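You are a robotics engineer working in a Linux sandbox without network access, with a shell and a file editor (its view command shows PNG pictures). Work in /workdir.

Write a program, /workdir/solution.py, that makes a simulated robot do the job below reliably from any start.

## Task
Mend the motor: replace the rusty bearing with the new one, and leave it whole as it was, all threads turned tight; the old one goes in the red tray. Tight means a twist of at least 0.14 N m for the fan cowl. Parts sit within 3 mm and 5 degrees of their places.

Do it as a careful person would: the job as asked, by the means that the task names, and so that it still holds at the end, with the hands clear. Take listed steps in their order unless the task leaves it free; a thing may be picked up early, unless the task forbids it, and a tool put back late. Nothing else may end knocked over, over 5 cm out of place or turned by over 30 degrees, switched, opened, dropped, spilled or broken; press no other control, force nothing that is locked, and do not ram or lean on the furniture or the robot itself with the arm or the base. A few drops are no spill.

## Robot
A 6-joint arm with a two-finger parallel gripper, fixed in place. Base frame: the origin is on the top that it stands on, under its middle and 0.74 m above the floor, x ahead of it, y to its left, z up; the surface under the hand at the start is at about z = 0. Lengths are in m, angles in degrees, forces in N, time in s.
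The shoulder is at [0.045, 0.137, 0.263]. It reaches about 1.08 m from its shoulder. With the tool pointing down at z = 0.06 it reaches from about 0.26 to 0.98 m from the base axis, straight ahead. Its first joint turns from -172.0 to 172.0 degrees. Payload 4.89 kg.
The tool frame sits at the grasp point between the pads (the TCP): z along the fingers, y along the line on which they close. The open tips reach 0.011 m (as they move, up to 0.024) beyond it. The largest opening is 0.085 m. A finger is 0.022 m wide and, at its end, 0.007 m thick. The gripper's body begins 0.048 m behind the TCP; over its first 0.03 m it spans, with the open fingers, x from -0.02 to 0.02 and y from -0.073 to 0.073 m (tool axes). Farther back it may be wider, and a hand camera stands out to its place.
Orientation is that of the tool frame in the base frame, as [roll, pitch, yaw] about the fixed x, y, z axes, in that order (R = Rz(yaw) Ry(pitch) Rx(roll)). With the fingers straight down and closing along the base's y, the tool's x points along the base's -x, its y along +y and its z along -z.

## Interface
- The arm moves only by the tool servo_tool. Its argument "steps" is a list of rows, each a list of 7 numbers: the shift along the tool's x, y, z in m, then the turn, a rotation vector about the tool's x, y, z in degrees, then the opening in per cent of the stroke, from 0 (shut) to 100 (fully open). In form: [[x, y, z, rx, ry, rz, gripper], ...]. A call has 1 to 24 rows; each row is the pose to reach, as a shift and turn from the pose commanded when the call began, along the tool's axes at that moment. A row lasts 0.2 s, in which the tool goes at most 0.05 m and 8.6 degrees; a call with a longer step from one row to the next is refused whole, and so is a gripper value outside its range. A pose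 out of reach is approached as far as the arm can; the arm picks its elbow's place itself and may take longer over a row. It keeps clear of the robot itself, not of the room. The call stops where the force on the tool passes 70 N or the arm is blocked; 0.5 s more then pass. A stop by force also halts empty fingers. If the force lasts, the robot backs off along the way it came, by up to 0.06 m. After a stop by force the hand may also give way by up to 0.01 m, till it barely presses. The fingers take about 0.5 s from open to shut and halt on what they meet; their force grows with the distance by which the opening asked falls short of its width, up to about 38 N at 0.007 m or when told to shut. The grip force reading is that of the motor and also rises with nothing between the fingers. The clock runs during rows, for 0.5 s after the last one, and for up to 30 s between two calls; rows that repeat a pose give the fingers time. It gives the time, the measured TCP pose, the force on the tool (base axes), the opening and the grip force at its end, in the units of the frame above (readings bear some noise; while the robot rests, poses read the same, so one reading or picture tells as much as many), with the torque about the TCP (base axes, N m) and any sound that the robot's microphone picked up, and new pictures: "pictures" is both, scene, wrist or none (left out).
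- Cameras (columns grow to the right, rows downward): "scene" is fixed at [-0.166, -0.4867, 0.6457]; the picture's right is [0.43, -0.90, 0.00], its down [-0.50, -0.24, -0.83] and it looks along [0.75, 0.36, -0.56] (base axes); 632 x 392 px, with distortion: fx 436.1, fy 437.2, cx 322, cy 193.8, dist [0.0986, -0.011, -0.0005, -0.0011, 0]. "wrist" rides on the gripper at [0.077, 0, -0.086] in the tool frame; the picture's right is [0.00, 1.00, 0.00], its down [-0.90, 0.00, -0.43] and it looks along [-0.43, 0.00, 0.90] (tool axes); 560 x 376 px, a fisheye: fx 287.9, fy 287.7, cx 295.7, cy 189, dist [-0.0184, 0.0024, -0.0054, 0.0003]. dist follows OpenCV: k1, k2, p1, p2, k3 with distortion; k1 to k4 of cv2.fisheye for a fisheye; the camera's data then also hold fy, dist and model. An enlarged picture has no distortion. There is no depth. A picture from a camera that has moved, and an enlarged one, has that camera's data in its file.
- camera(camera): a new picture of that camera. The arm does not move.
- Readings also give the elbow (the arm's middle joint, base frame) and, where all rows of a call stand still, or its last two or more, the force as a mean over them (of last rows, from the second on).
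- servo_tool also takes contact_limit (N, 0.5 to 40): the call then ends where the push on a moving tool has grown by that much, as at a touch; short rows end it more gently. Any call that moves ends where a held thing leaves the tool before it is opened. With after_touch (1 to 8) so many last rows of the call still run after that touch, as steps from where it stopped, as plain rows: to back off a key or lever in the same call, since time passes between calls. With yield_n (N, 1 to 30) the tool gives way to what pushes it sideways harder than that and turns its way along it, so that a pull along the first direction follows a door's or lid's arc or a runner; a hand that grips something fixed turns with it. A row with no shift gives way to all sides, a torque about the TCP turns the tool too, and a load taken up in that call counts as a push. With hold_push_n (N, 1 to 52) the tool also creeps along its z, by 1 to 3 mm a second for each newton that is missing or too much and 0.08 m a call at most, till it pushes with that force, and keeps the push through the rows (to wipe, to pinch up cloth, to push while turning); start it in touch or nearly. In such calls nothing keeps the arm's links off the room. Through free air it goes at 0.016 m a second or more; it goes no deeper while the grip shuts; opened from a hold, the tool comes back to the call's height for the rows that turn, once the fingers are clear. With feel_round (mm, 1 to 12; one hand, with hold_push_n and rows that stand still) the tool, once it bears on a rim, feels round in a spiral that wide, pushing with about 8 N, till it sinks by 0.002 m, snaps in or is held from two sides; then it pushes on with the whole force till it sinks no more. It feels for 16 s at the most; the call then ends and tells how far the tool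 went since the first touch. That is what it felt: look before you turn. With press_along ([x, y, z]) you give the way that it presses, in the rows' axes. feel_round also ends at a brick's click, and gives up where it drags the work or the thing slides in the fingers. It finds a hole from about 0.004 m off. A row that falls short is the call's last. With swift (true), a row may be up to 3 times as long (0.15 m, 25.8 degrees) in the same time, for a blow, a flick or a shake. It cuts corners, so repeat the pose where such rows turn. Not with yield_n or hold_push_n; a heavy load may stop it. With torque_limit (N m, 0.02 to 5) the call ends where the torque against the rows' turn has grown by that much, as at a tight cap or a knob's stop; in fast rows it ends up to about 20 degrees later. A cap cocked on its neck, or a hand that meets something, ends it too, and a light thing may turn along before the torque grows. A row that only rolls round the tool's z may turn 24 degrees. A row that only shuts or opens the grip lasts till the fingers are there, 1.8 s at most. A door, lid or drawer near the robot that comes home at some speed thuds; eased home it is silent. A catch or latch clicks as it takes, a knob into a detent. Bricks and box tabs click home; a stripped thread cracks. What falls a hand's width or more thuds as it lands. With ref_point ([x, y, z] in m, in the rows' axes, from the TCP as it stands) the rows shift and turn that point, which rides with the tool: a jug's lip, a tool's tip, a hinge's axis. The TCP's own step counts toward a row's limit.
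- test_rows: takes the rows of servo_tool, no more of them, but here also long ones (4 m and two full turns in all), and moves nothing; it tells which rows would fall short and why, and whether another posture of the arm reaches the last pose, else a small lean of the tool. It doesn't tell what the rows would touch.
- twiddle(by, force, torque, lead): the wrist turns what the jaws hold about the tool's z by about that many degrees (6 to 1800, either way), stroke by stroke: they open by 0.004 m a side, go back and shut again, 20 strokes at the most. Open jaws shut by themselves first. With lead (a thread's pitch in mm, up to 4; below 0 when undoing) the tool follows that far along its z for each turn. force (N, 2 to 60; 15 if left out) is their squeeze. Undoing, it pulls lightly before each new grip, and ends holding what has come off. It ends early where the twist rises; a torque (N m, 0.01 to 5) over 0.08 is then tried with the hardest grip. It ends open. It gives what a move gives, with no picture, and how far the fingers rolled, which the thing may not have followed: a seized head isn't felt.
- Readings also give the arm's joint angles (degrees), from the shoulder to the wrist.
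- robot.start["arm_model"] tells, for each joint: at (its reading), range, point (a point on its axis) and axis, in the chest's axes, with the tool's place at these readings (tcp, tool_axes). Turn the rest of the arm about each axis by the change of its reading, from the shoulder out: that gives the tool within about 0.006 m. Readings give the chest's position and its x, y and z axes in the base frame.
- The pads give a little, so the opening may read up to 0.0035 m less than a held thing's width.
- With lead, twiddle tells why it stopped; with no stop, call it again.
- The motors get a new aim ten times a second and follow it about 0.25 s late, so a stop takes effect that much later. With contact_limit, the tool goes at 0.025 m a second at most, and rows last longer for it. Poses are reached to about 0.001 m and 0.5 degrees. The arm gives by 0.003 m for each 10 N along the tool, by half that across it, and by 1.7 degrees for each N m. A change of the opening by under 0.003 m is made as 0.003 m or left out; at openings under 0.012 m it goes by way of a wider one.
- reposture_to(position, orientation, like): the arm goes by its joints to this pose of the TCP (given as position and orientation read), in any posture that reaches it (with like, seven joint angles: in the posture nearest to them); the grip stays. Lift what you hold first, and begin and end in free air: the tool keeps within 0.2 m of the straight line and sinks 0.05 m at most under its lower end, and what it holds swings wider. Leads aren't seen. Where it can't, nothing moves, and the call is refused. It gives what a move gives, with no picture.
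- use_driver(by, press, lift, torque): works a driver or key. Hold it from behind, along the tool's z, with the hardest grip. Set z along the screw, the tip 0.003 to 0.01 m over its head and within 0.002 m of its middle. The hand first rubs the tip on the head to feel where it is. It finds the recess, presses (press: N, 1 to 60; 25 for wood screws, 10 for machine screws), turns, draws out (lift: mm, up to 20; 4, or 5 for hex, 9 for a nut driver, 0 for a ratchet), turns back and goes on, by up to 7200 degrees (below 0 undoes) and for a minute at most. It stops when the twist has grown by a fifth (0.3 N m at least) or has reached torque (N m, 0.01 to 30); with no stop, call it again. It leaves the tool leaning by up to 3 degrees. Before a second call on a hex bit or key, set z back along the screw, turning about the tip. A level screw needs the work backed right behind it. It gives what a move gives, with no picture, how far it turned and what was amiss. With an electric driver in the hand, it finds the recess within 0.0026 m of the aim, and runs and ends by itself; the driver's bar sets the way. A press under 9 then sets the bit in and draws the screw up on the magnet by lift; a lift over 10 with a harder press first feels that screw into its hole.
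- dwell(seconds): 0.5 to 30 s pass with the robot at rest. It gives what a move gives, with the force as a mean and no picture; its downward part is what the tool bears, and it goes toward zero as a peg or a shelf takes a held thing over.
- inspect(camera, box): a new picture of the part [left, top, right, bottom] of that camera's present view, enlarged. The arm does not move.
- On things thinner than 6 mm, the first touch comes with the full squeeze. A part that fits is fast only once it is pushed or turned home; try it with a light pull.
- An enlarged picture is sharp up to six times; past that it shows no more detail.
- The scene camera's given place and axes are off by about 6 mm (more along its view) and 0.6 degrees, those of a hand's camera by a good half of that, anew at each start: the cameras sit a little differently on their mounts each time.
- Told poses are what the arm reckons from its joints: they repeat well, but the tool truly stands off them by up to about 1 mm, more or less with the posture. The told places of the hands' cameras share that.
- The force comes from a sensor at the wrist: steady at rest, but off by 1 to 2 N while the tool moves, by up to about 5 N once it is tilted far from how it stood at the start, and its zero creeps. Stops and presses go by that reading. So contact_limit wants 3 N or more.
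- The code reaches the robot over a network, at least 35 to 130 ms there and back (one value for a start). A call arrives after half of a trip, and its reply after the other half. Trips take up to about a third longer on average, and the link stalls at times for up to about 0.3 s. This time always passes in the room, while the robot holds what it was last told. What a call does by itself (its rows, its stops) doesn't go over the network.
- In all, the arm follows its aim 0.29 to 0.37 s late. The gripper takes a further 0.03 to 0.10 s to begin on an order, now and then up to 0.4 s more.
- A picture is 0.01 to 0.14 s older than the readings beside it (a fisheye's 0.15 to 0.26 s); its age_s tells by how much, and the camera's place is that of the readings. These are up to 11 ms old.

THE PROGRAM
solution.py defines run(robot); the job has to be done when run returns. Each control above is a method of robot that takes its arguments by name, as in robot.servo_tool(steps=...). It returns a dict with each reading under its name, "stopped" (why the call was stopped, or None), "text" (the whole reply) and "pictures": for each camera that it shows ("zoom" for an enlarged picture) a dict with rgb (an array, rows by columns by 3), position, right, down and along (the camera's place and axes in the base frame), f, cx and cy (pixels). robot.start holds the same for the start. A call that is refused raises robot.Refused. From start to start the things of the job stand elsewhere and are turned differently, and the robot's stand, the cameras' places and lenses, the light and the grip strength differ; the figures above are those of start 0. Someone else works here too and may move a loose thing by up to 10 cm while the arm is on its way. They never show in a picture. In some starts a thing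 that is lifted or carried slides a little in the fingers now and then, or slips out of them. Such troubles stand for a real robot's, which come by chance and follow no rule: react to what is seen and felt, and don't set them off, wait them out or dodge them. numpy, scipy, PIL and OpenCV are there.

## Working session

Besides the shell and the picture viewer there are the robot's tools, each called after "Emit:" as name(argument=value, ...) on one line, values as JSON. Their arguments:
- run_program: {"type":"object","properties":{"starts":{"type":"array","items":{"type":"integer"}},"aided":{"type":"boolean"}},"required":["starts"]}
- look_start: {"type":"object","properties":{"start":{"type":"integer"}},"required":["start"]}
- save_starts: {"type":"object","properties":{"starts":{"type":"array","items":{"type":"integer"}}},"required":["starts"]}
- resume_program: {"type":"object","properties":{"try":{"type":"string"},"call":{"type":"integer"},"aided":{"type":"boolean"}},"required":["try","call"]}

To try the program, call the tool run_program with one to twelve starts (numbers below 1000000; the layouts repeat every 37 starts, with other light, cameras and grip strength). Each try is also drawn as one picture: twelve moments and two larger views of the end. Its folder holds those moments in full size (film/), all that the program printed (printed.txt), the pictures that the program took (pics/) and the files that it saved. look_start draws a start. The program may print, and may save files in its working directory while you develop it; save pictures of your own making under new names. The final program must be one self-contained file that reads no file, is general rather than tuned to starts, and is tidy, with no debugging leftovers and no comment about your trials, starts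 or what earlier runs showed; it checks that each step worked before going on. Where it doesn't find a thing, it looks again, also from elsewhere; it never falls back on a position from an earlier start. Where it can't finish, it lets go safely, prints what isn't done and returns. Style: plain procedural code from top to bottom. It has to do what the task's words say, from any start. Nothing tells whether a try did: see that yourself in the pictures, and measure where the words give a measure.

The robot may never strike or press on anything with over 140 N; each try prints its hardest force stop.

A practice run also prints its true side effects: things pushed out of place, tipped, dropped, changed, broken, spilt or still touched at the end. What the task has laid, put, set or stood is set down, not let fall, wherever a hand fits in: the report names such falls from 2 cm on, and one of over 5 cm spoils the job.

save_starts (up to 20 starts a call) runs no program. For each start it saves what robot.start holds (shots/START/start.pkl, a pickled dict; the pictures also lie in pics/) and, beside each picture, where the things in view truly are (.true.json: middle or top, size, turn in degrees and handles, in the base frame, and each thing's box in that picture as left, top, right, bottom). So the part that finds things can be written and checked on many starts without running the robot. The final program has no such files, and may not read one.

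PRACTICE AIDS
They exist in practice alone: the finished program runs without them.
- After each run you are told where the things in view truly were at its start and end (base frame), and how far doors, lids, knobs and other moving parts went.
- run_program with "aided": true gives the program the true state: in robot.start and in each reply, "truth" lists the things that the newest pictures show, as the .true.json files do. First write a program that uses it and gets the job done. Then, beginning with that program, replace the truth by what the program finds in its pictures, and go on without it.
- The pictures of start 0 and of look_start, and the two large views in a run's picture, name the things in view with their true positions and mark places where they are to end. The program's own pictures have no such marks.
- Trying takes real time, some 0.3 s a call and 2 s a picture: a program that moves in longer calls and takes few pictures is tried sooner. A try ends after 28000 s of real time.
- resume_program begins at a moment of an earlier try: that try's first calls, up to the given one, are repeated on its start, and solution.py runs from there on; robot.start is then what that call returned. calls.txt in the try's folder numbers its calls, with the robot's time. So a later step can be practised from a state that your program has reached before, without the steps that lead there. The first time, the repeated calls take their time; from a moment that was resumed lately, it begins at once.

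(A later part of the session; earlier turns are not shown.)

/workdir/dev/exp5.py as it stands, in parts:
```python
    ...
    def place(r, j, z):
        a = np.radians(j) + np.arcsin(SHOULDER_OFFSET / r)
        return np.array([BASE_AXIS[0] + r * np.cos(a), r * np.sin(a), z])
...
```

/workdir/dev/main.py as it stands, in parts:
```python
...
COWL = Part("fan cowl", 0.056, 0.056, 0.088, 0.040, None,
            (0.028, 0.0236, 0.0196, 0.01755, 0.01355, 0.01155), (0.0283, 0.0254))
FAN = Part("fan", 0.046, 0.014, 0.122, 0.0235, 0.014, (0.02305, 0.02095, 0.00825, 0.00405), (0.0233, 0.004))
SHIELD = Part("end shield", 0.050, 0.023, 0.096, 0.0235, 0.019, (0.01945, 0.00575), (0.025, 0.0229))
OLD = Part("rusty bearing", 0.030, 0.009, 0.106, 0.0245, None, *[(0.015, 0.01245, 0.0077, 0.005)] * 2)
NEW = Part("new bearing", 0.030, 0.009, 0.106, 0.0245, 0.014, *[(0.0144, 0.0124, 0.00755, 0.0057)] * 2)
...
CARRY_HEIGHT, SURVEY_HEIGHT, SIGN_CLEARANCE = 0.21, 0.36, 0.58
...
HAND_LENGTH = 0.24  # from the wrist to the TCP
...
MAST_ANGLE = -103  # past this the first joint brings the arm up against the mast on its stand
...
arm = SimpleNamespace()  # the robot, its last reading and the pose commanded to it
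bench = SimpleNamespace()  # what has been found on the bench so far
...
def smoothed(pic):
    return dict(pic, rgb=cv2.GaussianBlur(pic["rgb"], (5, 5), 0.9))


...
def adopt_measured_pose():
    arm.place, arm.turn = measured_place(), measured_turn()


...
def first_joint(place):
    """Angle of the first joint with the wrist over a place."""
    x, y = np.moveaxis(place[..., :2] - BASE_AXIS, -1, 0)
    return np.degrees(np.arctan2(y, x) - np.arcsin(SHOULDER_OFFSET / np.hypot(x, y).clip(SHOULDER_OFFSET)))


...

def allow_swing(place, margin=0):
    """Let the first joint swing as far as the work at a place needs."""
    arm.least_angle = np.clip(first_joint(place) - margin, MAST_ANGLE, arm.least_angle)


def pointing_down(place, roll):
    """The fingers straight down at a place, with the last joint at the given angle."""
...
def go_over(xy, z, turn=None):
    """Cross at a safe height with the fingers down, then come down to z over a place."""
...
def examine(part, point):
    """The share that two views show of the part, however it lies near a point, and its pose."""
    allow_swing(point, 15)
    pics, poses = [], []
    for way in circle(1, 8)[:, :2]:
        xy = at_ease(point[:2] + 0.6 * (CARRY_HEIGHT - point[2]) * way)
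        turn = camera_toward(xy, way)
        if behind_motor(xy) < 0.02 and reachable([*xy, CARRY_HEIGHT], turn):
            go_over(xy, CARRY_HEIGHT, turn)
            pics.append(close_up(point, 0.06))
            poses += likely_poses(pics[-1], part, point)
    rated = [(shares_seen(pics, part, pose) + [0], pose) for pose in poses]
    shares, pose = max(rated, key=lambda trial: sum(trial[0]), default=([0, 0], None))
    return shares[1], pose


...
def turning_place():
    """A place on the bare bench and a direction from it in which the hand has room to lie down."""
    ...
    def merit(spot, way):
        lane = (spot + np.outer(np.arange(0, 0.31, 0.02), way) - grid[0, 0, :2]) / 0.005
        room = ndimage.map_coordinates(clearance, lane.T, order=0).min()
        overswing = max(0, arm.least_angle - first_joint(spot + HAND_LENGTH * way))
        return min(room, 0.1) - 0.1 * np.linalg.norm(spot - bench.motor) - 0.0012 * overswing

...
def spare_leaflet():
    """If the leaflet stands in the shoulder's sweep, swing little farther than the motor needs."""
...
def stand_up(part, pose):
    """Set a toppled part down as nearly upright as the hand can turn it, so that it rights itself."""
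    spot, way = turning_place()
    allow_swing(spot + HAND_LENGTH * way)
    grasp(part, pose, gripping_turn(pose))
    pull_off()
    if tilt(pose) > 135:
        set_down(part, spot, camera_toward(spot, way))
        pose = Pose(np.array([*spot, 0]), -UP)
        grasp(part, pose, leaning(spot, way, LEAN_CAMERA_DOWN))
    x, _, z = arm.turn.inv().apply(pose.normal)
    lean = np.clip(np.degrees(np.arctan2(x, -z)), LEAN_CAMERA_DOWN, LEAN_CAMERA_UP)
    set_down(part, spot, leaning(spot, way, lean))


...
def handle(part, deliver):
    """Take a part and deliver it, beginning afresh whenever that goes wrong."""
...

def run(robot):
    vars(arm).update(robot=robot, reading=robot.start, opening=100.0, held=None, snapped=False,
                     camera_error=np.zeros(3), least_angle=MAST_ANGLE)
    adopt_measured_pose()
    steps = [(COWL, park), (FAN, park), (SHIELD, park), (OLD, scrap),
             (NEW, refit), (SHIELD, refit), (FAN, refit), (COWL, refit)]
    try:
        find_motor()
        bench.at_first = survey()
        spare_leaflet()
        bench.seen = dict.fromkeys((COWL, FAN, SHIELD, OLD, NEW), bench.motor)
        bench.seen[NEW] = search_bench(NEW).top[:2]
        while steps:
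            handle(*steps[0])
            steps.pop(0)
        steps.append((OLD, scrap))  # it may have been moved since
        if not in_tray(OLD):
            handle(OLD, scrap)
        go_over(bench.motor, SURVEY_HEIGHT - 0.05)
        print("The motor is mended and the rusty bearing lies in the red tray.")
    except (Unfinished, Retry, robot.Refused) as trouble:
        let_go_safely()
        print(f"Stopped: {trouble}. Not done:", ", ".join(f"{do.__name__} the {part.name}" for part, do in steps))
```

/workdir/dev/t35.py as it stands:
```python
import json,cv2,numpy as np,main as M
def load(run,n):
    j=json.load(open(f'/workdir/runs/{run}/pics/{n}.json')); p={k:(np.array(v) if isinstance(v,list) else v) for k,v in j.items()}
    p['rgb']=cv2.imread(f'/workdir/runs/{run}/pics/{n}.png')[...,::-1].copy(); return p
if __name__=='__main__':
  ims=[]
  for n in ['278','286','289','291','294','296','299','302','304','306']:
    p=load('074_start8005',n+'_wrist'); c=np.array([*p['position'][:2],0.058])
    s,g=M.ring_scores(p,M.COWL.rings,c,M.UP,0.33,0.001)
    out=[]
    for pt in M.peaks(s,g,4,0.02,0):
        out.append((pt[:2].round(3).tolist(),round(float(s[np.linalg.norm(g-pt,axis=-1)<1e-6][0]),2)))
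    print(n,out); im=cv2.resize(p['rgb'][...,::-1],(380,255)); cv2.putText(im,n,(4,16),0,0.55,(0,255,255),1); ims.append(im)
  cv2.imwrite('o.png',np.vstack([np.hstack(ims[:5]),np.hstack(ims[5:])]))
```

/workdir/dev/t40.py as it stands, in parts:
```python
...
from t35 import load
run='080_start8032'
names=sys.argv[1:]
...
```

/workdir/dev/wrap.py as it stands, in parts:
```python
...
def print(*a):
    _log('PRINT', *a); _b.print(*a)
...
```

```bash
cd /workdir/dev && cat > mkres.py <<'E'
import numpy as np, pickle, zlib, base64, main as M
from t35 import load
from scipy.spatial.transform import Rotation as R
run='080_start8032'; err=np.array([-0.0023,-0.002,0.0039])
pics=[M.smoothed(load(run,n+'_wrist')) for n in ('017','019','022')]
blob=base64.b64encode(zlib.compress(pickle.dumps((pics,err))))
src=open('main.py').read()+'''

def run(robot):
    robot.start["pictures"] = robot.camera(camera="wrist")["pictures"]
    vars(arm).update(robot=robot, reading=robot.start, opening=100.0, held=None, snapped=False,
                     camera_error=np.zeros(3), least_angle=MAST_ANGLE)
    adopt_measured_pose()
    bench.motor = np.array([0.4501, -0.215]); bench.along = np.array([1.0, 0]); bench.front = np.array([0, -1.0])
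    bench.tray = np.array([0.21, -0.24])
    import base64, pickle, zlib
    bench.at_first, arm.camera_error = pickle.loads(zlib.decompress(base64.b64decode(BLOB)))
    spare_leaflet()
    print("limit", arm.least_angle)
    bench.seen = dict.fromkeys((COWL, FAN, SHIELD, OLD, NEW), bench.motor)
    bench.seen[NEW] = np.array([0.564, -0.345]); bench.seen[COWL] = np.array([0.75, -0.37]); bench.seen[FAN] = arm.place[:2]
    for step in [(FAN, park), (SHIELD, park), (OLD, scrap)]:
        handle(*step)
        print(step[0].name, bench.seen[step[0]], "limit", arm.least_angle)
    go_over(bench.motor, SURVEY_HEIGHT - 0.05)
    raise RuntimeError("experiment")


BLOB = '''+repr(blob)+'\n'
open('../solution.py','w').write(src)
E
python mkres.py; ls -la ../solution.py
```

```text
-rw-r--r-- 1 agent agent 1564071 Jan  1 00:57 ../solution.py
```

Emit:
resume_program(try="080_start8032", call=66)

```text
start 8032: the program crashed; ended at 471 s after 123 calls; force stops 0; side effects: none; picture: runs/082_start8032/film.png
truly, at the start (base frame, m): new bearing middle [0.564, -0.345, 0.009], turned -28.0 degrees; motor fan middle [0.45, -0.215, 0.129], turned 0.0 degrees; fan cowl middle [0.45, -0.215, 0.116], turned 0.0 degrees; red tray top [0.21, -0.24, 0.004], turned 0.0 degrees; leaflet middle [0.409, 0.007, 0.133], turned 4.0 degrees
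truly, at the end (base frame, m): new bearing middle [0.563, -0.374, 0.009], turned -30.0 degrees; rear end shield middle [0.581, -0.501, 0.012], turned 71.0 degrees; motor fan middle [0.486, -0.453, 0.007], turned -60.0 degrees; fan cowl middle [0.723, -0.352, 0.028], turned 1.0 degrees; rusty bearing middle [0.194, -0.267, 0.009], turned -82.0 degrees; red tray top [0.206, -0.268, 0.004], turned -10.0 degrees; leaflet middle [0.41, -0.045, 0.133], turned 23.0 degrees; white spares tray middle [0.577, -0.349, 0.007], turned -27.0 degrees; red tray middle [0.206, -0.268, 0.015], turned -10.0 degrees
limit -52.30137994891002
fan: it had to be stood up first
fan [ 0.4861 -0.453 ] limit -65.4540078831006
end shield [ 0.5821 -0.501 ] limit -65.4540078831006
rusty bearing [ 0.20355916 -0.26625711] limit -65.4540078831006
Traceback (most recent call last):
  File "solution.py", line 1077, in run
    raise RuntimeError("experiment")
RuntimeError: experiment
```

```bash
cd /workdir && cp dev/main.py solution.py; ls runs | tail -2
```

```text
081_start8032
082_start8032
```

```bash
cd /workdir; cmp dev/main.py solution.py && echo same; cat runs/082_start8032/calls.txt | sed -n 1,75p | tr '\n' ';'; ls runs/082_start8032/film
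```

```text
same
1 0.1 s camera;2 2.8 s servo_tool;3 17.0 s servo_tool;4 22.2 s servo_tool;5 22.2 s inspect;6 24.2 s servo_tool;7 24.2 s inspect;8 28.7 s servo_tool;9 28.7 s inspect;10 33.0 s servo_tool;11 33.0 s inspect;12 35.1 s servo_tool;13 35.1 s camera;14 39.5 s servo_tool;15 39.5 s camera;16 43.7 s servo_tool;17 43.8 s camera;18 48.9 s servo_tool;19 52.2 s servo_tool;20 52.2 s camera;21 52.5 s inspect;22 54.0 s servo_tool;23 56.1 s servo_tool;24 62.8 s servo_tool;25 62.9 s inspect;26 64.2 s servo_tool;27 66.8 s servo_tool;28 68.9 s servo_tool;29 70.3 s servo_tool;30 70.3 s inspect;31 71.8 s servo_tool;32 73.2 s servo_tool;33 75.5 s servo_tool;34 79.1 s servo_tool;35 79.1 s inspect;36 80.9 s servo_tool;37 143.7 s twiddle;38 147.2 s servo_tool;39 148.6 s servo_tool;40 151.5 s servo_tool;41 151.6 s camera;42 154.9 s servo_tool;43 161.6 s servo_tool;44 165.7 s servo_tool;45 167.2 s servo_tool;46 169.1 s servo_tool;47 169.2 s inspect;48 170.8 s servo_tool;49 173.0 s servo_tool;50 175.7 s servo_tool;51 177.4 s servo_tool;52 177.5 s inspect;53 179.1 s servo_tool;54 180.4 s servo_tool;55 181.8 s servo_tool;56 185.3 s servo_tool;57 185.4 s inspect;58 186.9 s servo_tool;59 188.5 s servo_tool;60 190.0 s servo_tool;61 191.6 s servo_tool;62 193.7 s servo_tool;63 195.2 s servo_tool;64 198.0 s servo_tool;65 199.4 s servo_tool;66 200.9 s servo_tool;67 201.0 s camera;68 202.8 s servo_tool;69 204.1 s servo_tool;70 204.1 s camera;71 204.4 s inspect;72 205.8 s servo_tool;73 207.2 s servo_tool;74 213.4 s servo_tool;75 213.5 s inspect;00_0s.png
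01_29s.png
02_49s.png
03_69s.png
04_144s.png
05_171s.png
06_201s.png
07_244s.png
08_295s.png
09_351s.png
10_412s.png
11_471s.png
```

View /workdir/runs/082_start8032/film.png

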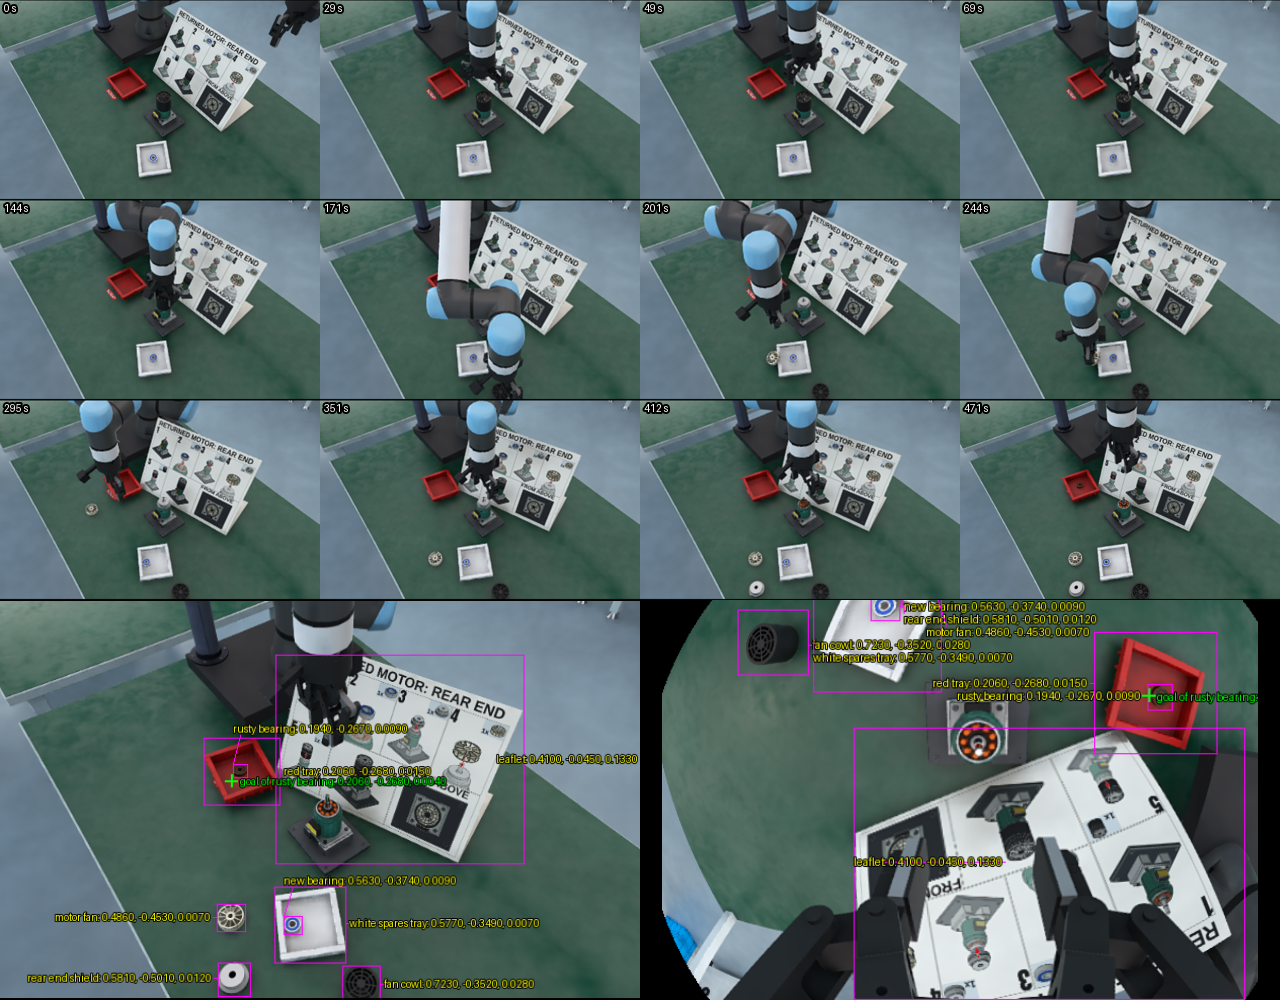

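```bash
cd /workdir/dev && python - <<'E'
s=open('main.py').read()
def rep(a,b):
    global s
    assert s.count(a)==1,(a,s.count(a))
    s=s.replace(a,b)
rep('''        lane = (spot + np.outer(np.arange(0, 0.31, 0.02), way) - grid[0, 0, :2]) / 0.005
        room = ndimage.map_coordinates(clearance, lane.T, order=0).min()
        overswing = max(0, arm.least_angle - first_joint(spot + HAND_LENGTH * way))
''','''        lane = spot + np.outer(np.arange(0, 0.31, 0.02), way)
        room = ndimage.map_coordinates(clearance, (lane - grid[0, 0, :2]).T / 0.005, order=0).min()
        overswing = max(0, arm.least_angle - first_joint(lane).min())
''')
rep('''    spot, way = turning_place()
    allow_swing(spot + HAND_LENGTH * way)
''','''    spot, way = turning_place()
''')
rep('''def allow_swing(place, margin=0):
    """Let the first joint swing as far as the work at a place needs."""
    arm.least_angle = np.clip(first_joint(place) - margin, MAST_ANGLE, arm.least_angle)


''','')
rep('''    allow_swing(point, 15)
''','''    arm.least_angle = np.clip(first_joint(point) - 15, MAST_ANGLE, arm.least_angle)
''')
open('main.py','w').write(s)
E
diff main_v11.py main.py
cat > t41.py <<'E'
import numpy as np, main as M
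from t35 import load
pics=[M.smoothed(load('080_start8032',n+'_wrist')) for n in ('097','099','102')]
b=M.bench; b.motor=np.array([0.45,-0.215]); b.along=np.array([1.,0]); b.front=np.array([0,-1.])
M.survey=lambda: pics
for a in (-103,-52.3):
    M.arm.least_angle=a; s,w=M.turning_place(); print(a,s,w,M.first_joint(s),M.first_joint(s+0.24*w))
E
python t41.py
```

```text
531a532
>     arm.least_angle = np.clip(first_joint(point) - 15, MAST_ANGLE, arm.least_angle)
593d593
<     arm.least_angle = MAST_ANGLE
624c624
< def handy(grid, slack=0):
---
> def handy(grid, slack, overswing):
629c629
<     in_swing = first_joint(grid) > max(MAST_ANGLE, arm.least_angle - 150 * slack)
---
>     in_swing = first_joint(grid) > max(MAST_ANGLE, arm.least_angle - overswing)
640c640
<         usable = handy(grid, slack) & (room > 0.06)
---
>         usable = handy(grid, slack, 150 * slack) & (room > 0.06)
662,664c662,665
<         lane = (spot + np.outer(np.arange(0, 0.31, 0.02), way) - grid[0, 0, :2]) / 0.005
<         room = ndimage.map_coordinates(clearance, lane.T, order=0).min()
<         return min(room, 0.1) - 0.1 * np.linalg.norm(spot - bench.motor)
---
>         lane = spot + np.outer(np.arange(0, 0.31, 0.02), way)
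>         room = ndimage.map_coordinates(clearance, (lane - grid[0, 0, :2]).T / 0.005, order=0).min()
>         overswing = max(0, arm.least_angle - first_joint(lane).min())
>         return min(room, 0.1) - 0.1 * np.linalg.norm(spot - bench.motor) - 0.0012 * overswing
666c667
<     spots = grid[handy(grid) & (room_round(bare, 0.005) > 0.07)][::7, :2]
---
>     spots = grid[handy(grid, 0, 90) & (room_round(bare, 0.005) > 0.07)][::7, :2]
856d856
<     arm.least_angle = MAST_ANGLE
-103 [ 0.36  -0.405] [-0.8660254 -0.5      ] -68.83074491349288 -94.54875369731077
-52.3 [ 0.685 -0.485] [-0.70710678 -0.70710678] -47.52666544212561 -64.82167530128773
```

```bash
cd /workdir/dev && python mkres.py; ls -la ../solution.py
```

```text
-rw-r--r-- 1 agent agent 1563875 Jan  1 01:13 ../solution.py
```

Emit:
resume_program(try="080_start8032", call=66)

```text
start 8032: the program crashed; ended at 470 s after 130 calls; force stops 0; side effects: none; picture: runs/083_start8032/film.png
truly, at the start (base frame, m): new bearing middle [0.564, -0.345, 0.009], turned -28.0 degrees; motor fan middle [0.45, -0.215, 0.129], turned 0.0 degrees; fan cowl middle [0.45, -0.215, 0.116], turned 0.0 degrees; red tray top [0.21, -0.24, 0.004], turned 0.0 degrees; leaflet middle [0.409, 0.007, 0.133], turned 4.0 degrees
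truly, at the end (base frame, m): new bearing middle [0.566, -0.375, 0.009], turned -32.0 degrees; rear end shield middle [0.514, -0.447, 0.012], turned 1.0 degrees; motor fan middle [0.682, -0.455, 0.007], turned 133.0 degrees; fan cowl middle [0.723, -0.352, 0.028], turned 1.0 degrees; rusty bearing middle [0.194, -0.244, 0.009], turned -64.0 degrees; red tray top [0.21, -0.24, 0.004], turned 0.0 degrees; leaflet middle [0.42, -0.03, 0.133], turned 13.0 degrees; white spares tray middle [0.577, -0.348, 0.007], turned -28.0 degrees; red tray middle [0.21, -0.24, 0.015], turned 0.0 degrees
limit -52.30137994891002
fan: it had to be stood up first
fan [ 0.68217978 -0.45453211] limit -52.30137994891002
end shield [ 0.51417978 -0.44653211] limit -52.30137994891002
rusty bearing [ 0.20762474 -0.2394171 ] limit -52.30137994891002
Traceback (most recent call last):
  File "solution.py", line 1071, in run
    raise RuntimeError("experiment")
RuntimeError: experiment
```

```bash
cd /workdir && cp dev/main.py solution.py; ls runs | tail -2
```

```text
082_start8032
083_start8032
```

```bash
cd /workdir && cp dev/main.py dev/main_v12.py && cmp dev/main.py solution.py && echo same && awk 'length>120' solution.py | wc -l
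```

```text
same
0
```

Emit:
run_program(starts=[8036,8037,8038,8039,8040,8041,8042,8043,8044,8045,8046,8047])

```text
start 8036: the program ran to its end; ended at 665 s after 288 calls; force stops 0; side effects: none; picture: runs/084_start8036/film.png
truly, at the start (base frame, m): new bearing middle [0.268, -0.371, 0.008], turned 73.0 degrees; motor fan middle [0.165, -0.6, 0.129], turned 90.0 degrees; fan cowl middle [0.165, -0.6, 0.116], turned 90.0 degrees; red tray top [0.19, -0.84, 0.004], turned 90.0 degrees
truly, at the end (base frame, m): motor fan middle [0.165, -0.6, 0.129], turned 90.0 degrees; fan cowl middle [0.165, -0.6, 0.116], turned -87.0 degrees; rusty bearing middle [0.189, -0.839, 0.008], turned 90.0 degrees; red tray top [0.19, -0.84, 0.004], turned 90.0 degrees; leaflet middle [-0.068, -0.476, 0.133], turned 73.0 degrees; red tray middle [0.19, -0.84, 0.015], turned 90.0 degrees; white spares tray middle [0.268, -0.371, 0.007], turned 73.0 degrees
The motor is mended and the rusty bearing lies in the red tray.

start 8037: the program ran to its end; ended at 638 s after 280 calls; force stops 0; side effects: none; picture: runs/084_start8037/film.png
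truly, at the start (base frame, m): new bearing middle [0.616, -0.207, 0.009], turned -9.0 degrees; motor fan middle [0.45, -0.215, 0.129], turned 0.0 degrees; fan cowl middle [0.45, -0.215, 0.116], turned 0.0 degrees; red tray top [0.21, -0.24, 0.004], turned 0.0 degrees; leaflet middle [0.465, 0.039, 0.133], turned -3.0 degrees; white spares tray middle [0.616, -0.207, 0.007], turned -9.0 degrees; red tray middle [0.21, -0.24, 0.015], turned 0.0 degrees
truly, at the end (base frame, m): motor fan middle [0.45, -0.215, 0.129], turned 0.0 degrees; fan cowl middle [0.45, -0.215, 0.116], turned -1.0 degrees; rusty bearing middle [0.19, -0.243, 0.009], turned -72.0 degrees; red tray top [0.21, -0.24, 0.004], turned 0.0 degrees; leaflet middle [0.465, 0.039, 0.133], turned -3.0 degrees; white spares tray middle [0.616, -0.207, 0.007], turned -9.0 degrees; red tray middle [0.21, -0.24, 0.015], turned 0.0 degrees
The motor is mended and the rusty bearing lies in the red tray.

start 8038: the program ran to its end; ended at 649 s after 278 calls; force stops 0; side effects: none; picture: runs/084_start8038/film.png
truly, at the start (base frame, m): new bearing middle [0.77, -0.136, 0.009], turned -22.0 degrees; motor fan middle [0.6, -0.165, 0.129], turned 0.0 degrees; fan cowl middle [0.6, -0.165, 0.116], turned 0.0 degrees; red tray top [0.36, -0.19, 0.004], turned 0.0 degrees
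truly, at the end (base frame, m): motor fan middle [0.6, -0.165, 0.129], turned 0.0 degrees; fan cowl middle [0.6, -0.165, 0.116], turned 0.0 degrees; rusty bearing middle [0.363, -0.188, 0.009], turned 0.0 degrees; red tray top [0.36, -0.19, 0.004], turned 0.0 degrees; leaflet middle [0.534, 0.099, 0.133], turned -4.0 degrees; white spares tray middle [0.77, -0.136, 0.007], turned -22.0 degrees; red tray middle [0.36, -0.19, 0.015], turned 0.0 degrees
The motor is mended and the rusty bearing lies in the red tray.

start 8039: the program ran to its end; ended at 633 s after 280 calls; force stops 0; side effects: none; picture: runs/084_start8039/film.png
truly, at the start (base frame, m): new bearing middle [0.773, -0.119, 0.009], turned 12.0 degrees; motor fan middle [0.6, -0.165, 0.129], turned 0.0 degrees; fan cowl middle [0.6, -0.165, 0.116], turned 0.0 degrees; red tray top [0.36, -0.19, 0.004], turned 0.0 degrees; leaflet middle [0.535, 0.067, 0.133], turned 2.0 degrees; red tray middle [0.36, -0.19, 0.015], turned 0.0 degrees
truly, at the end (base frame, m): motor fan middle [0.6, -0.165, 0.129], turned 0.0 degrees; fan cowl middle [0.6, -0.165, 0.116], turned 2.0 degrees; rusty bearing middle [0.363, -0.188, 0.009], turned 1.0 degrees; red tray top [0.36, -0.19, 0.004], turned 0.0 degrees; leaflet middle [0.535, 0.067, 0.133], turned 2.0 degrees; white spares tray middle [0.773, -0.119, 0.007], turned 12.0 degrees; red tray middle [0.36, -0.19, 0.015], turned 0.0 degrees
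The motor is mended and the rusty bearing lies in the red tray.

start 8040: the program ran to its end; ended at 645 s after 276 calls; force stops 0; side effects: none; picture: runs/084_start8040/film.png
truly, at the start (base frame, m): new bearing middle [0.396, -0.328, 0.009], turned -166.0 degrees; motor fan middle [0.55, -0.285, 0.129], turned -180.0 degrees; fan cowl middle [0.55, -0.285, 0.116], turned -180.0 degrees; red tray top [0.79, -0.26, 0.004], turned -180.0 degrees
truly, at the end (base frame, m): motor fan middle [0.55, -0.285, 0.129], turned 180.0 degrees; fan cowl middle [0.55, -0.285, 0.116], turned 4.0 degrees; rusty bearing middle [0.788, -0.262, 0.009], turned -178.0 degrees; red tray top [0.79, -0.26, 0.004], turned -180.0 degrees; leaflet middle [0.577, -0.519, 0.133], turned 179.0 degrees; white spares tray middle [0.396, -0.328, 0.007], turned -166.0 degrees; red tray middle [0.79, -0.26, 0.015], turned -180.0 degrees
The motor is mended and the rusty bearing lies in the red tray.

start 8041: the program ran to its end; ended at 641 s after 277 calls; force stops 0; side effects: none; picture: runs/084_start8041/film.png
truly, at the start (base frame, m): new bearing middle [0.718, -0.225, 0.009], turned -12.0 degrees; motor fan middle [0.55, -0.115, 0.129], turned 0.0 degrees; fan cowl middle [0.55, -0.115, 0.116], turned 0.0 degrees; red tray top [0.31, -0.14, 0.004], turned 0.0 degrees; leaflet middle [0.598, 0.111, 0.133], turned 19.0 degrees; white spares tray middle [0.718, -0.225, 0.007], turned -12.0 degrees
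truly, at the end (base frame, m): motor fan middle [0.55, -0.115, 0.129], turned 0.0 degrees; fan cowl middle [0.55, -0.115, 0.116], turned 3.0 degrees; rusty bearing middle [0.306, -0.135, 0.009], turned -118.0 degrees; red tray top [0.31, -0.14, 0.004], turned 0.0 degrees; leaflet middle [0.598, 0.111, 0.133], turned 19.0 degrees; white spares tray middle [0.718, -0.225, 0.007], turned -12.0 degrees; red tray middle [0.31, -0.14, 0.015], turned 0.0 degrees
The motor is mended and the rusty bearing lies in the red tray.

start 8042: the program ran to its end; ended at 704 s after 303 calls; force stops 0; side effects: none; picture: runs/084_start8042/film.png
truly, at the start (base frame, m): new bearing middle [0.692, -0.305, 0.009], turned 17.0 degrees; motor fan middle [0.5, -0.215, 0.129], turned 0.0 degrees; fan cowl middle [0.5, -0.215, 0.116], turned 0.0 degrees; red tray top [0.26, -0.24, 0.004], turned 0.0 degrees; red tray middle [0.26, -0.24, 0.015], turned 0.0 degrees
truly, at the end (base frame, m): motor fan middle [0.5, -0.215, 0.129], turned -1.0 degrees; fan cowl middle [0.5, -0.215, 0.116], turned 0.0 degrees; rusty bearing middle [0.255, -0.237, 0.009], turned -139.0 degrees; red tray top [0.26, -0.24, 0.004], turned 0.0 degrees; white spares tray middle [0.692, -0.305, 0.007], turned 17.0 degrees; leaflet middle [0.553, 0.084, 0.133], turned -13.0 degrees; red tray middle [0.26, -0.24, 0.015], turned 0.0 degrees
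fan: it is not between the fingers
The motor is mended and the rusty bearing lies in the red tray.

start 8043: the program ran to its end; ended at 658 s after 290 calls; force stops 0; side effects: none; picture: runs/084_start8043/film.png
truly, at the start (base frame, m): new bearing middle [0.331, -0.68, 0.009], turned -31.0 degrees; motor fan middle [0.272, -0.435, 0.129], turned -45.0 degrees; fan cowl middle [0.272, -0.435, 0.116], turned -45.0 degrees; red tray top [0.085, -0.283, 0.004], turned -45.0 degrees; white spares tray middle [0.331, -0.68, 0.007], turned -31.0 degrees
truly, at the end (base frame, m): motor fan middle [0.272, -0.435, 0.129], turned -46.0 degrees; fan cowl middle [0.272, -0.435, 0.116], turned -42.0 degrees; rusty bearing middle [0.083, -0.275, 0.009], turned -160.0 degrees; red tray top [0.085, -0.283, 0.004], turned -45.0 degrees; leaflet middle [0.487, -0.347, 0.133], turned -52.0 degrees; red tray middle [0.085, -0.283, 0.015], turned -45.0 degrees; white spares tray middle [0.33, -0.68, 0.007], turned -31.0 degrees
The motor is mended and the rusty bearing lies in the red tray.

start 8044: the program ran to its end; ended at 648 s after 277 calls; force stops 0; side effects: none; picture: runs/084_start8044/film.png
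truly, at the start (base frame, m): new bearing middle [0.346, -0.33, 0.009], turned -142.0 degrees; motor fan middle [0.55, -0.285, 0.129], turned -180.0 degrees; fan cowl middle [0.55, -0.285, 0.116], turned -180.0 degrees; red tray top [0.79, -0.26, 0.004], turned -180.0 degrees; white spares tray middle [0.346, -0.33, 0.007], turned -142.0 degrees
truly, at the end (base frame, m): motor fan middle [0.55, -0.285, 0.129], turned -180.0 degrees; fan cowl middle [0.55, -0.285, 0.116], turned 3.0 degrees; rusty bearing middle [0.785, -0.259, 0.009], turned 179.0 degrees; red tray top [0.79, -0.26, 0.004], turned 180.0 degrees; white spares tray middle [0.346, -0.33, 0.007], turned -142.0 degrees; leaflet middle [0.67, -0.562, 0.133], turned -166.0 degrees; red tray middle [0.79, -0.26, 0.015], turned 180.0 degrees
The motor is mended and the rusty bearing lies in the red tray.

start 8045: the program ran to its end; ended at 632 s after 273 calls; force stops 0; side effects: none; picture: runs/084_start8045/film.png
truly, at the start (base frame, m): new bearing middle [0.31, -0.278, 0.009], turned -173.0 degrees; motor fan middle [0.55, -0.285, 0.129], turned -180.0 degrees; fan cowl middle [0.55, -0.285, 0.116], turned -180.0 degrees; red tray top [0.79, -0.26, 0.004], turned -180.0 degrees; leaflet middle [0.424, -0.485, 0.133], turned -179.0 degrees; white spares tray middle [0.31, -0.278, 0.007], turned -173.0 degrees
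truly, at the end (base frame, m): motor fan middle [0.55, -0.285, 0.129], turned -179.0 degrees; fan cowl middle [0.55, -0.285, 0.116], turned 1.0 degrees; rusty bearing middle [0.786, -0.261, 0.009], turned -180.0 degrees; red tray top [0.79, -0.26, 0.004], turned 180.0 degrees; leaflet middle [0.424, -0.485, 0.133], turned -179.0 degrees; red tray middle [0.79, -0.26, 0.015], turned 180.0 degrees; white spares tray middle [0.31, -0.278, 0.007], turned -173.0 degrees
The motor is mended and the rusty bearing lies in the red tray.

start 8046: the program ran to its end; ended at 649 s after 284 calls; force stops 0; side effects: none; picture: runs/084_start8046/film.png
truly, at the start (base frame, m): new bearing middle [0.728, -0.209, 0.009], turned 16.0 degrees; motor fan middle [0.55, -0.165, 0.129], turned 0.0 degrees; fan cowl middle [0.55, -0.165, 0.116], turned 0.0 degrees; red tray top [0.31, -0.19, 0.004], turned 0.0 degrees; red tray middle [0.31, -0.19, 0.015], turned 0.0 degrees; leaflet middle [0.589, 0.04, 0.133], turned 17.0 degrees
truly, at the end (base frame, m): motor fan middle [0.55, -0.165, 0.129], turned 0.0 degrees; fan cowl middle [0.55, -0.165, 0.116], turned 0.0 degrees; rusty bearing middle [0.302, -0.191, 0.009], turned -123.0 degrees; red tray top [0.31, -0.19, 0.004], turned 0.0 degrees; leaflet middle [0.589, 0.04, 0.133], turned 17.0 degrees; white spares tray middle [0.728, -0.209, 0.007], turned 16.0 degrees; red tray middle [0.31, -0.19, 0.015], turned 0.0 degrees
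The motor is mended and the rusty bearing lies in the red tray.

start 8047: the program ran to its end; ended at 691 s after 285 calls; force stops 0; side effects: none; picture: runs/084_start8047/film.png
truly, at the start (base frame, m): new bearing middle [0.459, -0.659, 0.009], turned -22.0 degrees; motor fan middle [0.343, -0.435, 0.129], turned -45.0 degrees; fan cowl middle [0.343, -0.435, 0.116], turned -45.0 degrees; red tray top [0.156, -0.283, 0.004], turned -45.0 degrees; leaflet middle [0.609, -0.353, 0.133], turned -37.0 degrees
truly, at the end (base frame, m): motor fan middle [0.343, -0.435, 0.129], turned -44.0 degrees; fan cowl middle [0.343, -0.435, 0.116], turned -45.0 degrees; rusty bearing middle [0.155, -0.275, 0.009], turned -158.0 degrees; red tray top [0.156, -0.283, 0.004], turned -45.0 degrees; leaflet middle [0.609, -0.353, 0.133], turned -37.0 degrees; red tray middle [0.156, -0.283, 0.015], turned -45.0 degrees; white spares tray middle [0.459, -0.659, 0.007], turned -22.0 degrees
The motor is mended and the rusty bearing lies in the red tray.
```

Emit:
run_program(starts=[8048,8049,8050,8051,8052,8053,8054,8055,8056,8057,8058,8059])

```text
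start 8048: the program ran to its end; ended at 644 s after 283 calls; force stops 0; side effects: none; picture: runs/085_start8048/film.png
truly, at the start (base frame, m): new bearing middle [0.788, -0.229, 0.009], turned 4.0 degrees; motor fan middle [0.6, -0.065, 0.129], turned 0.0 degrees; fan cowl middle [0.6, -0.065, 0.116], turned 0.0 degrees; red tray top [0.36, -0.09, 0.004], turned 0.0 degrees; red tray middle [0.36, -0.09, 0.015], turned 0.0 degrees
truly, at the end (base frame, m): motor fan middle [0.6, -0.065, 0.129], turned 0.0 degrees; fan cowl middle [0.6, -0.065, 0.116], turned -1.0 degrees; rusty bearing middle [0.353, -0.088, 0.009], turned -103.0 degrees; red tray top [0.36, -0.09, 0.004], turned 0.0 degrees; leaflet middle [0.559, 0.121, 0.133], turned -9.0 degrees; red tray middle [0.36, -0.09, 0.015], turned 0.0 degrees; white spares tray middle [0.788, -0.229, 0.007], turned 4.0 degrees
The motor is mended and the rusty bearing lies in the red tray.

start 8049: the program ran to its end; ended at 673 s after 279 calls; force stops 0; side effects: none; picture: runs/085_start8049/film.png
truly, at the start (base frame, m): new bearing middle [0.724, -0.248, 0.009], turned 10.0 degrees; motor fan middle [0.55, -0.115, 0.129], turned 0.0 degrees; fan cowl middle [0.55, -0.115, 0.116], turned 0.0 degrees; red tray top [0.31, -0.14, 0.004], turned 0.0 degrees; red tray middle [0.31, -0.14, 0.015], turned 0.0 degrees
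truly, at the end (base frame, m): motor fan middle [0.55, -0.115, 0.129], turned 0.0 degrees; fan cowl middle [0.55, -0.115, 0.116], turned 3.0 degrees; rusty bearing middle [0.303, -0.136, 0.009], turned -109.0 degrees; red tray top [0.31, -0.14, 0.004], turned 0.0 degrees; leaflet middle [0.589, 0.063, 0.133], turned 7.0 degrees; white spares tray middle [0.724, -0.248, 0.007], turned 10.0 degrees; red tray middle [0.31, -0.14, 0.015], turned 0.0 degrees
The motor is mended and the rusty bearing lies in the red tray.

start 8050: the program ran to its end; ended at 1297 s after 489 calls; force stops 0; side effects: none; picture: runs/085_start8050/film.png
truly, at the start (base frame, m): new bearing middle [0.402, -0.263, 0.009], turned 145.0 degrees; motor fan middle [0.6, -0.235, 0.129], turned -180.0 degrees; fan cowl middle [0.6, -0.235, 0.116], turned -180.0 degrees; red tray top [0.84, -0.21, 0.004], turned -180.0 degrees
truly, at the end (base frame, m): new bearing middle [0.6, -0.235, 0.111], turned 144.0 degrees; rear end shield middle [0.614, -0.115, 0.023], turned 20.0 degrees; motor fan middle [0.427, -0.101, 0.007], turned -180.0 degrees; fan cowl middle [0.743, -0.06, 0.028], turned 5.0 degrees; rusty bearing middle [0.845, -0.211, 0.009], turned -179.0 degrees; red tray top [0.84, -0.21, 0.004], turned -180.0 degrees; leaflet middle [0.725, -0.464, 0.133], turned 168.0 degrees; red tray middle [0.84, -0.21, 0.015], turned -180.0 degrees; white spares tray middle [0.402, -0.263, 0.007], turned 145.0 degrees
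end shield: it slipped out of the fingers
Stopped: the end shield is nowhere to be seen. Not done: refit the end shield, refit the fan, refit the fan cowl

start 8051: the program ran to its end; ended at 654 s after 280 calls; force stops 0; side effects: none; picture: runs/085_start8051/film.png
truly, at the start (base frame, m): new bearing middle [0.748, -0.168, 0.009], turned -36.0 degrees; motor fan middle [0.5, -0.165, 0.129], turned 0.0 degrees; fan cowl middle [0.5, -0.165, 0.116], turned 0.0 degrees; red tray top [0.26, -0.19, 0.004], turned 0.0 degrees; leaflet middle [0.413, 0.059, 0.133], turned -2.0 degrees; white spares tray middle [0.748, -0.168, 0.007], turned -36.0 degrees
truly, at the end (base frame, m): motor fan middle [0.5, -0.165, 0.129], turned 0.0 degrees; fan cowl middle [0.5, -0.165, 0.116], turned -2.0 degrees; rusty bearing middle [0.245, -0.196, 0.009], turned -70.0 degrees; red tray top [0.26, -0.19, 0.004], turned 0.0 degrees; leaflet middle [0.454, 0.052, 0.133], turned -3.0 degrees; red tray middle [0.26, -0.19, 0.015], turned 0.0 degrees; white spares tray middle [0.748, -0.168, 0.007], turned -36.0 degrees
The motor is mended and the rusty bearing lies in the red tray.

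start 8052: the program ran to its end; ended at 642 s after 277 calls; force stops 0; side effects: none; picture: runs/085_start8052/film.png
truly, at the start (base frame, m): new bearing middle [0.617, -0.118, 0.009], turned 30.0 degrees; motor fan middle [0.45, -0.215, 0.129], turned 0.0 degrees; fan cowl middle [0.45, -0.215, 0.116], turned 0.0 degrees; red tray top [0.21, -0.24, 0.004], turned 0.0 degrees; white spares tray middle [0.617, -0.118, 0.007], turned 30.0 degrees; leaflet middle [0.563, 0.081, 0.133], turned -1.0 degrees; red tray middle [0.21, -0.24, 0.015], turned 0.0 degrees
truly, at the end (base frame, m): motor fan middle [0.45, -0.215, 0.129], turned 0.0 degrees; fan cowl middle [0.45, -0.215, 0.116], turned -1.0 degrees; rusty bearing middle [0.203, -0.241, 0.009], turned -163.0 degrees; red tray top [0.21, -0.24, 0.004], turned 0.0 degrees; white spares tray middle [0.618, -0.118, 0.007], turned 30.0 degrees; red tray middle [0.21, -0.24, 0.015], turned 0.0 degrees; leaflet middle [0.563, 0.081, 0.133], turned -1.0 degrees
The motor is mended and the rusty bearing lies in the red tray.

start 8053: the program ran to its end; ended at 639 s after 283 calls; force stops 0; side effects: none; picture: runs/085_start8053/film.png
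truly, at the start (base frame, m): new bearing middle [0.465, -0.546, 0.009], turned -56.0 degrees; motor fan middle [0.343, -0.435, 0.129], turned -45.0 degrees; fan cowl middle [0.343, -0.435, 0.116], turned -45.0 degrees; red tray top [0.156, -0.283, 0.004], turned -45.0 degrees; white spares tray middle [0.465, -0.546, 0.007], turned -56.0 degrees; leaflet middle [0.609, -0.329, 0.133], turned -65.0 degrees; red tray middle [0.156, -0.283, 0.015], turned -45.0 degrees
truly, at the end (base frame, m): motor fan middle [0.343, -0.435, 0.129], turned -45.0 degrees; fan cowl middle [0.343, -0.435, 0.116], turned -41.0 degrees; rusty bearing middle [0.149, -0.275, 0.009], turned -164.0 degrees; red tray top [0.156, -0.283, 0.004], turned -45.0 degrees; white spares tray middle [0.465, -0.546, 0.007], turned -56.0 degrees; leaflet middle [0.609, -0.329, 0.133], turned -65.0 degrees; red tray middle [0.156, -0.283, 0.015], turned -45.0 degrees
The motor is mended and the rusty bearing lies in the red tray.

start 8054: the program ran to its end; ended at 704 s after 307 calls; force stops 0; side effects: none; picture: runs/085_start8054/film.png
truly, at the start (base frame, m): new bearing middle [0.228, -0.604, 0.009], turned -60.0 degrees; motor fan middle [0.272, -0.435, 0.129], turned -45.0 degrees; fan cowl middle [0.272, -0.435, 0.116], turned -45.0 degrees; red tray top [0.085, -0.283, 0.004], turned -45.0 degrees; red tray middle [0.085, -0.283, 0.015], turned -45.0 degrees; white spares tray middle [0.228, -0.604, 0.007], turned -60.0 degrees; leaflet middle [0.489, -0.375, 0.133], turned -58.0 degrees
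truly, at the end (base frame, m): motor fan middle [0.272, -0.435, 0.129], turned -45.0 degrees; fan cowl middle [0.272, -0.435, 0.116], turned -40.0 degrees; rusty bearing middle [0.083, -0.273, 0.009], turned -163.0 degrees; red tray top [0.085, -0.283, 0.004], turned -45.0 degrees; leaflet middle [0.489, -0.375, 0.133], turned -58.0 degrees; white spares tray middle [0.228, -0.604, 0.007], turned -60.0 degrees; red tray middle [0.085, -0.283, 0.015], turned -45.0 degrees
end shield: it is not between the fingers
The motor is mended and the rusty bearing lies in the red tray.

start 8055: the program ran to its end; ended at 676 s after 311 calls; force stops 0; side effects: none; picture: runs/085_start8055/film.png
truly, at the start (base frame, m): new bearing middle [0.358, -0.478, 0.008], turned 123.0 degrees; motor fan middle [0.216, -0.55, 0.129], turned 90.0 degrees; fan cowl middle [0.216, -0.55, 0.116], turned 90.0 degrees; red tray top [0.241, -0.79, 0.004], turned 90.0 degrees; leaflet middle [-0.039, -0.677, 0.133], turned 111.0 degrees
truly, at the end (base frame, m): motor fan middle [0.216, -0.55, 0.129], turned 89.0 degrees; fan cowl middle [0.216, -0.55, 0.116], turned -92.0 degrees; rusty bearing middle [0.238, -0.789, 0.008], turned 175.0 degrees; red tray top [0.241, -0.79, 0.004], turned 90.0 degrees; white spares tray middle [0.357, -0.478, 0.007], turned 123.0 degrees; leaflet middle [-0.039, -0.677, 0.133], turned 111.0 degrees; red tray middle [0.241, -0.79, 0.015], turned 90.0 degrees
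rusty bearing: it slipped out of the fingers
The motor is mended and the rusty bearing lies in the red tray.

start 8056: the program ran to its end; ended at 688 s after 292 calls; force stops 0; side effects: none; picture: runs/085_start8056/film.png
truly, at the start (base frame, m): new bearing middle [0.3, -0.38, 0.008], turned 113.0 degrees; motor fan middle [0.265, -0.6, 0.129], turned 90.0 degrees; fan cowl middle [0.265, -0.6, 0.116], turned 90.0 degrees; red tray top [0.29, -0.84, 0.004], turned 90.0 degrees; white spares tray middle [0.3, -0.38, 0.007], turned 113.0 degrees
truly, at the end (base frame, m): motor fan middle [0.265, -0.6, 0.129], turned 91.0 degrees; fan cowl middle [0.265, -0.6, 0.116], turned -89.0 degrees; rusty bearing middle [0.287, -0.84, 0.008], turned 91.0 degrees; red tray top [0.29, -0.84, 0.004], turned 90.0 degrees; leaflet middle [-0.014, -0.633, 0.133], turned 88.0 degrees; white spares tray middle [0.3, -0.38, 0.007], turned 113.0 degrees; red tray middle [0.29, -0.84, 0.015], turned 90.0 degrees
The motor is mended and the rusty bearing lies in the red tray.

start 8057: the program ran to its end; ended at 903 s after 441 calls; force stops 0; side effects: none; picture: runs/085_start8057/film.png
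truly, at the start (base frame, m): new bearing middle [0.771, -0.209, 0.009], turned 30.0 degrees; motor fan middle [0.55, -0.115, 0.129], turned 0.0 degrees; fan cowl middle [0.55, -0.115, 0.116], turned 0.0 degrees; red tray top [0.31, -0.14, 0.004], turned 0.0 degrees; leaflet middle [0.418, 0.083, 0.133], turned -7.0 degrees
truly, at the end (base frame, m): motor fan middle [0.55, -0.115, 0.129], turned 1.0 degrees; fan cowl middle [0.55, -0.115, 0.116], turned 4.0 degrees; rusty bearing middle [0.292, -0.146, 0.009], turned -56.0 degrees; red tray top [0.31, -0.14, 0.004], turned 0.0 degrees; leaflet middle [0.421, 0.083, 0.133], turned -7.0 degrees; red tray middle [0.31, -0.14, 0.015], turned 0.0 degrees; white spares tray middle [0.771, -0.209, 0.007], turned 30.0 degrees
end shield: it slipped out of the fingers
end shield: it had to be stood up first
The motor is mended and the rusty bearing lies in the red tray.

start 8058: the program ran to its end; ended at 697 s after 285 calls; force stops 0; side effects: none; picture: runs/085_start8058/film.png
truly, at the start (base frame, m): new bearing middle [0.715, -0.289, 0.009], turned -25.0 degrees; motor fan middle [0.6, -0.165, 0.129], turned 0.0 degrees; fan cowl middle [0.6, -0.165, 0.116], turned 0.0 degrees; red tray top [0.36, -0.19, 0.004], turned 0.0 degrees
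truly, at the end (base frame, m): motor fan middle [0.6, -0.165, 0.129], turned 0.0 degrees; fan cowl middle [0.6, -0.165, 0.116], turned 7.0 degrees; rusty bearing middle [0.358, -0.189, 0.009], turned -1.0 degrees; red tray top [0.36, -0.19, 0.004], turned 0.0 degrees; leaflet middle [0.715, 0.009, 0.133], turned 3.0 degrees; white spares tray middle [0.715, -0.289, 0.007], turned -25.0 degrees; red tray middle [0.36, -0.19, 0.015], turned 0.0 degrees
The motor is mended and the rusty bearing lies in the red tray.

start 8059: the program ran to its end; ended at 805 s after 339 calls; force stops 0; side effects: none; picture: runs/085_start8059/film.png
truly, at the start (base frame, m): new bearing middle [0.774, -0.297, 0.009], turned -16.0 degrees; motor fan middle [0.6, -0.165, 0.129], turned 0.0 degrees; fan cowl middle [0.6, -0.165, 0.116], turned 0.0 degrees; red tray top [0.36, -0.19, 0.004], turned 0.0 degrees; leaflet middle [0.608, 0.085, 0.133], turned -18.0 degrees
truly, at the end (base frame, m): motor fan middle [0.6, -0.165, 0.129], turned 0.0 degrees; fan cowl middle [0.6, -0.165, 0.116], turned 0.0 degrees; rusty bearing middle [0.358, -0.191, 0.009], turned -4.0 degrees; red tray top [0.36, -0.19, 0.004], turned 0.0 degrees; leaflet middle [0.608, 0.085, 0.133], turned -18.0 degrees; white spares tray middle [0.774, -0.297, 0.007], turned -16.0 degrees; red tray middle [0.36, -0.19, 0.015], turned 0.0 degrees
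end shield: it slipped out of the fingers
end shield: it had to be stood up first
The motor is mended and the rusty bearing lies in the red tray.
```

```bash
cd /workdir; cmp dev/main.py solution.py && echo same; ls runs/085_start8050/pics | grep png | tr '\n' ' '
```

```text
same
000_scene.png 000_wrist.png 001_scene.png 007_zoom.png 011_zoom.png 013_zoom.png 016_zoom.png 018_wrist.png 021_wrist.png 023_wrist.png 026_wrist.png 027_zoom.png 032_zoom.png 038_zoom.png 044_zoom.png 054_wrist.png 061_zoom.png 067_zoom.png 073_zoom.png 081_wrist.png 089_zoom.png 095_zoom.png 100_zoom.png 109_wrist.png 117_zoom.png 122_zoom.png 128_zoom.png 139_wrist.png 147_wrist.png 148_zoom.png 151_wrist.png 152_zoom.png 156_zoom.png 161_zoom.png 168_zoom.png 199_zoom.png 203_wrist.png 204_zoom.png 205_zoom.png 206_zoom.png 208_wrist.png 209_zoom.png 210_zoom.png 213_zoom.png 220_zoom.png 230_zoom.png 232_wrist.png 233_zoom.png 234_zoom.png 238_zoom.png 243_wrist.png 244_zoom.png 245_zoom.png 246_zoom.png 250_zoom.png 254_wrist.png 255_zoom.png 256_zoom.png 258_zoom.png 260_wrist.png 261_zoom.png 262_zoom.png 263_zoom.png 265_wrist.png 266_zoom.png 267_zoom.png 268_zoom.png 270_wrist.png 271_zoom.png 272_zoom.png 275_wrist.png 276_zoom.png 277_zoom.png 278_zoom.png 281_wrist.png 282_zoom.png 283_zoom.png 284_zoom.png 286_wrist.png 287_zoom.png 288_zoom.png 289_zoom.png 292_wrist.png 293_zoom.png 294_zoom.png 295_zoom.png 297_wrist.png 298_zoom.png 299_zoom.png 300_zoom.png 301_zoom.png 305_zoom.png 308_wrist.png 309_zoom.png 310_zoom.png 311_zoom.png 314_wrist.png 316_wrist.png 318_wrist.png 321_zoom.png 326_zoom.png 329_zoom.png 332_zoom.png 336_zoom.png 340_zoom.png 343_zoom.png 347_zoom.png 350_zoom.png 353_zoom.png 357_zoom.png 360_zoom.png 363_zoom.png 368_zoom.png 371_zoom.png 374_zoom.png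 377_zoom.png 381_zoom.png 384_zoom.png 387_zoom.png 390_zoom.png 395_zoom.png 398_zoom.png 401_zoom.png 404_zoom.png 408_zoom.png 411_zoom.png 414_zoom.png 417_zoom.png 422_zoom.png 425_zoom.png 428_zoom.png 431_zoom.png 435_zoom.png 438_zoom.png 441_zoom.png 444_zoom.png 449_zoom.png 452_zoom.png 455_zoom.png 458_zoom.png 461_zoom.png 464_zoom.png 468_zoom.png 471_zoom.png 474_zoom.png 477_zoom.png 480_zoom.png 483_zoom.png 487_zoom.png 490_zoom.png 493_zoom.png 496_zoom.png 499_zoom.png 502_zoom.png 506_zoom.png 509_zoom.png 512_zoom.png 515_zoom.png 519_zoom.png 522_zoom.png 525_zoom.png 529_zoom.png 532_zoom.png 535_zoom.png 538_zoom.png 
```

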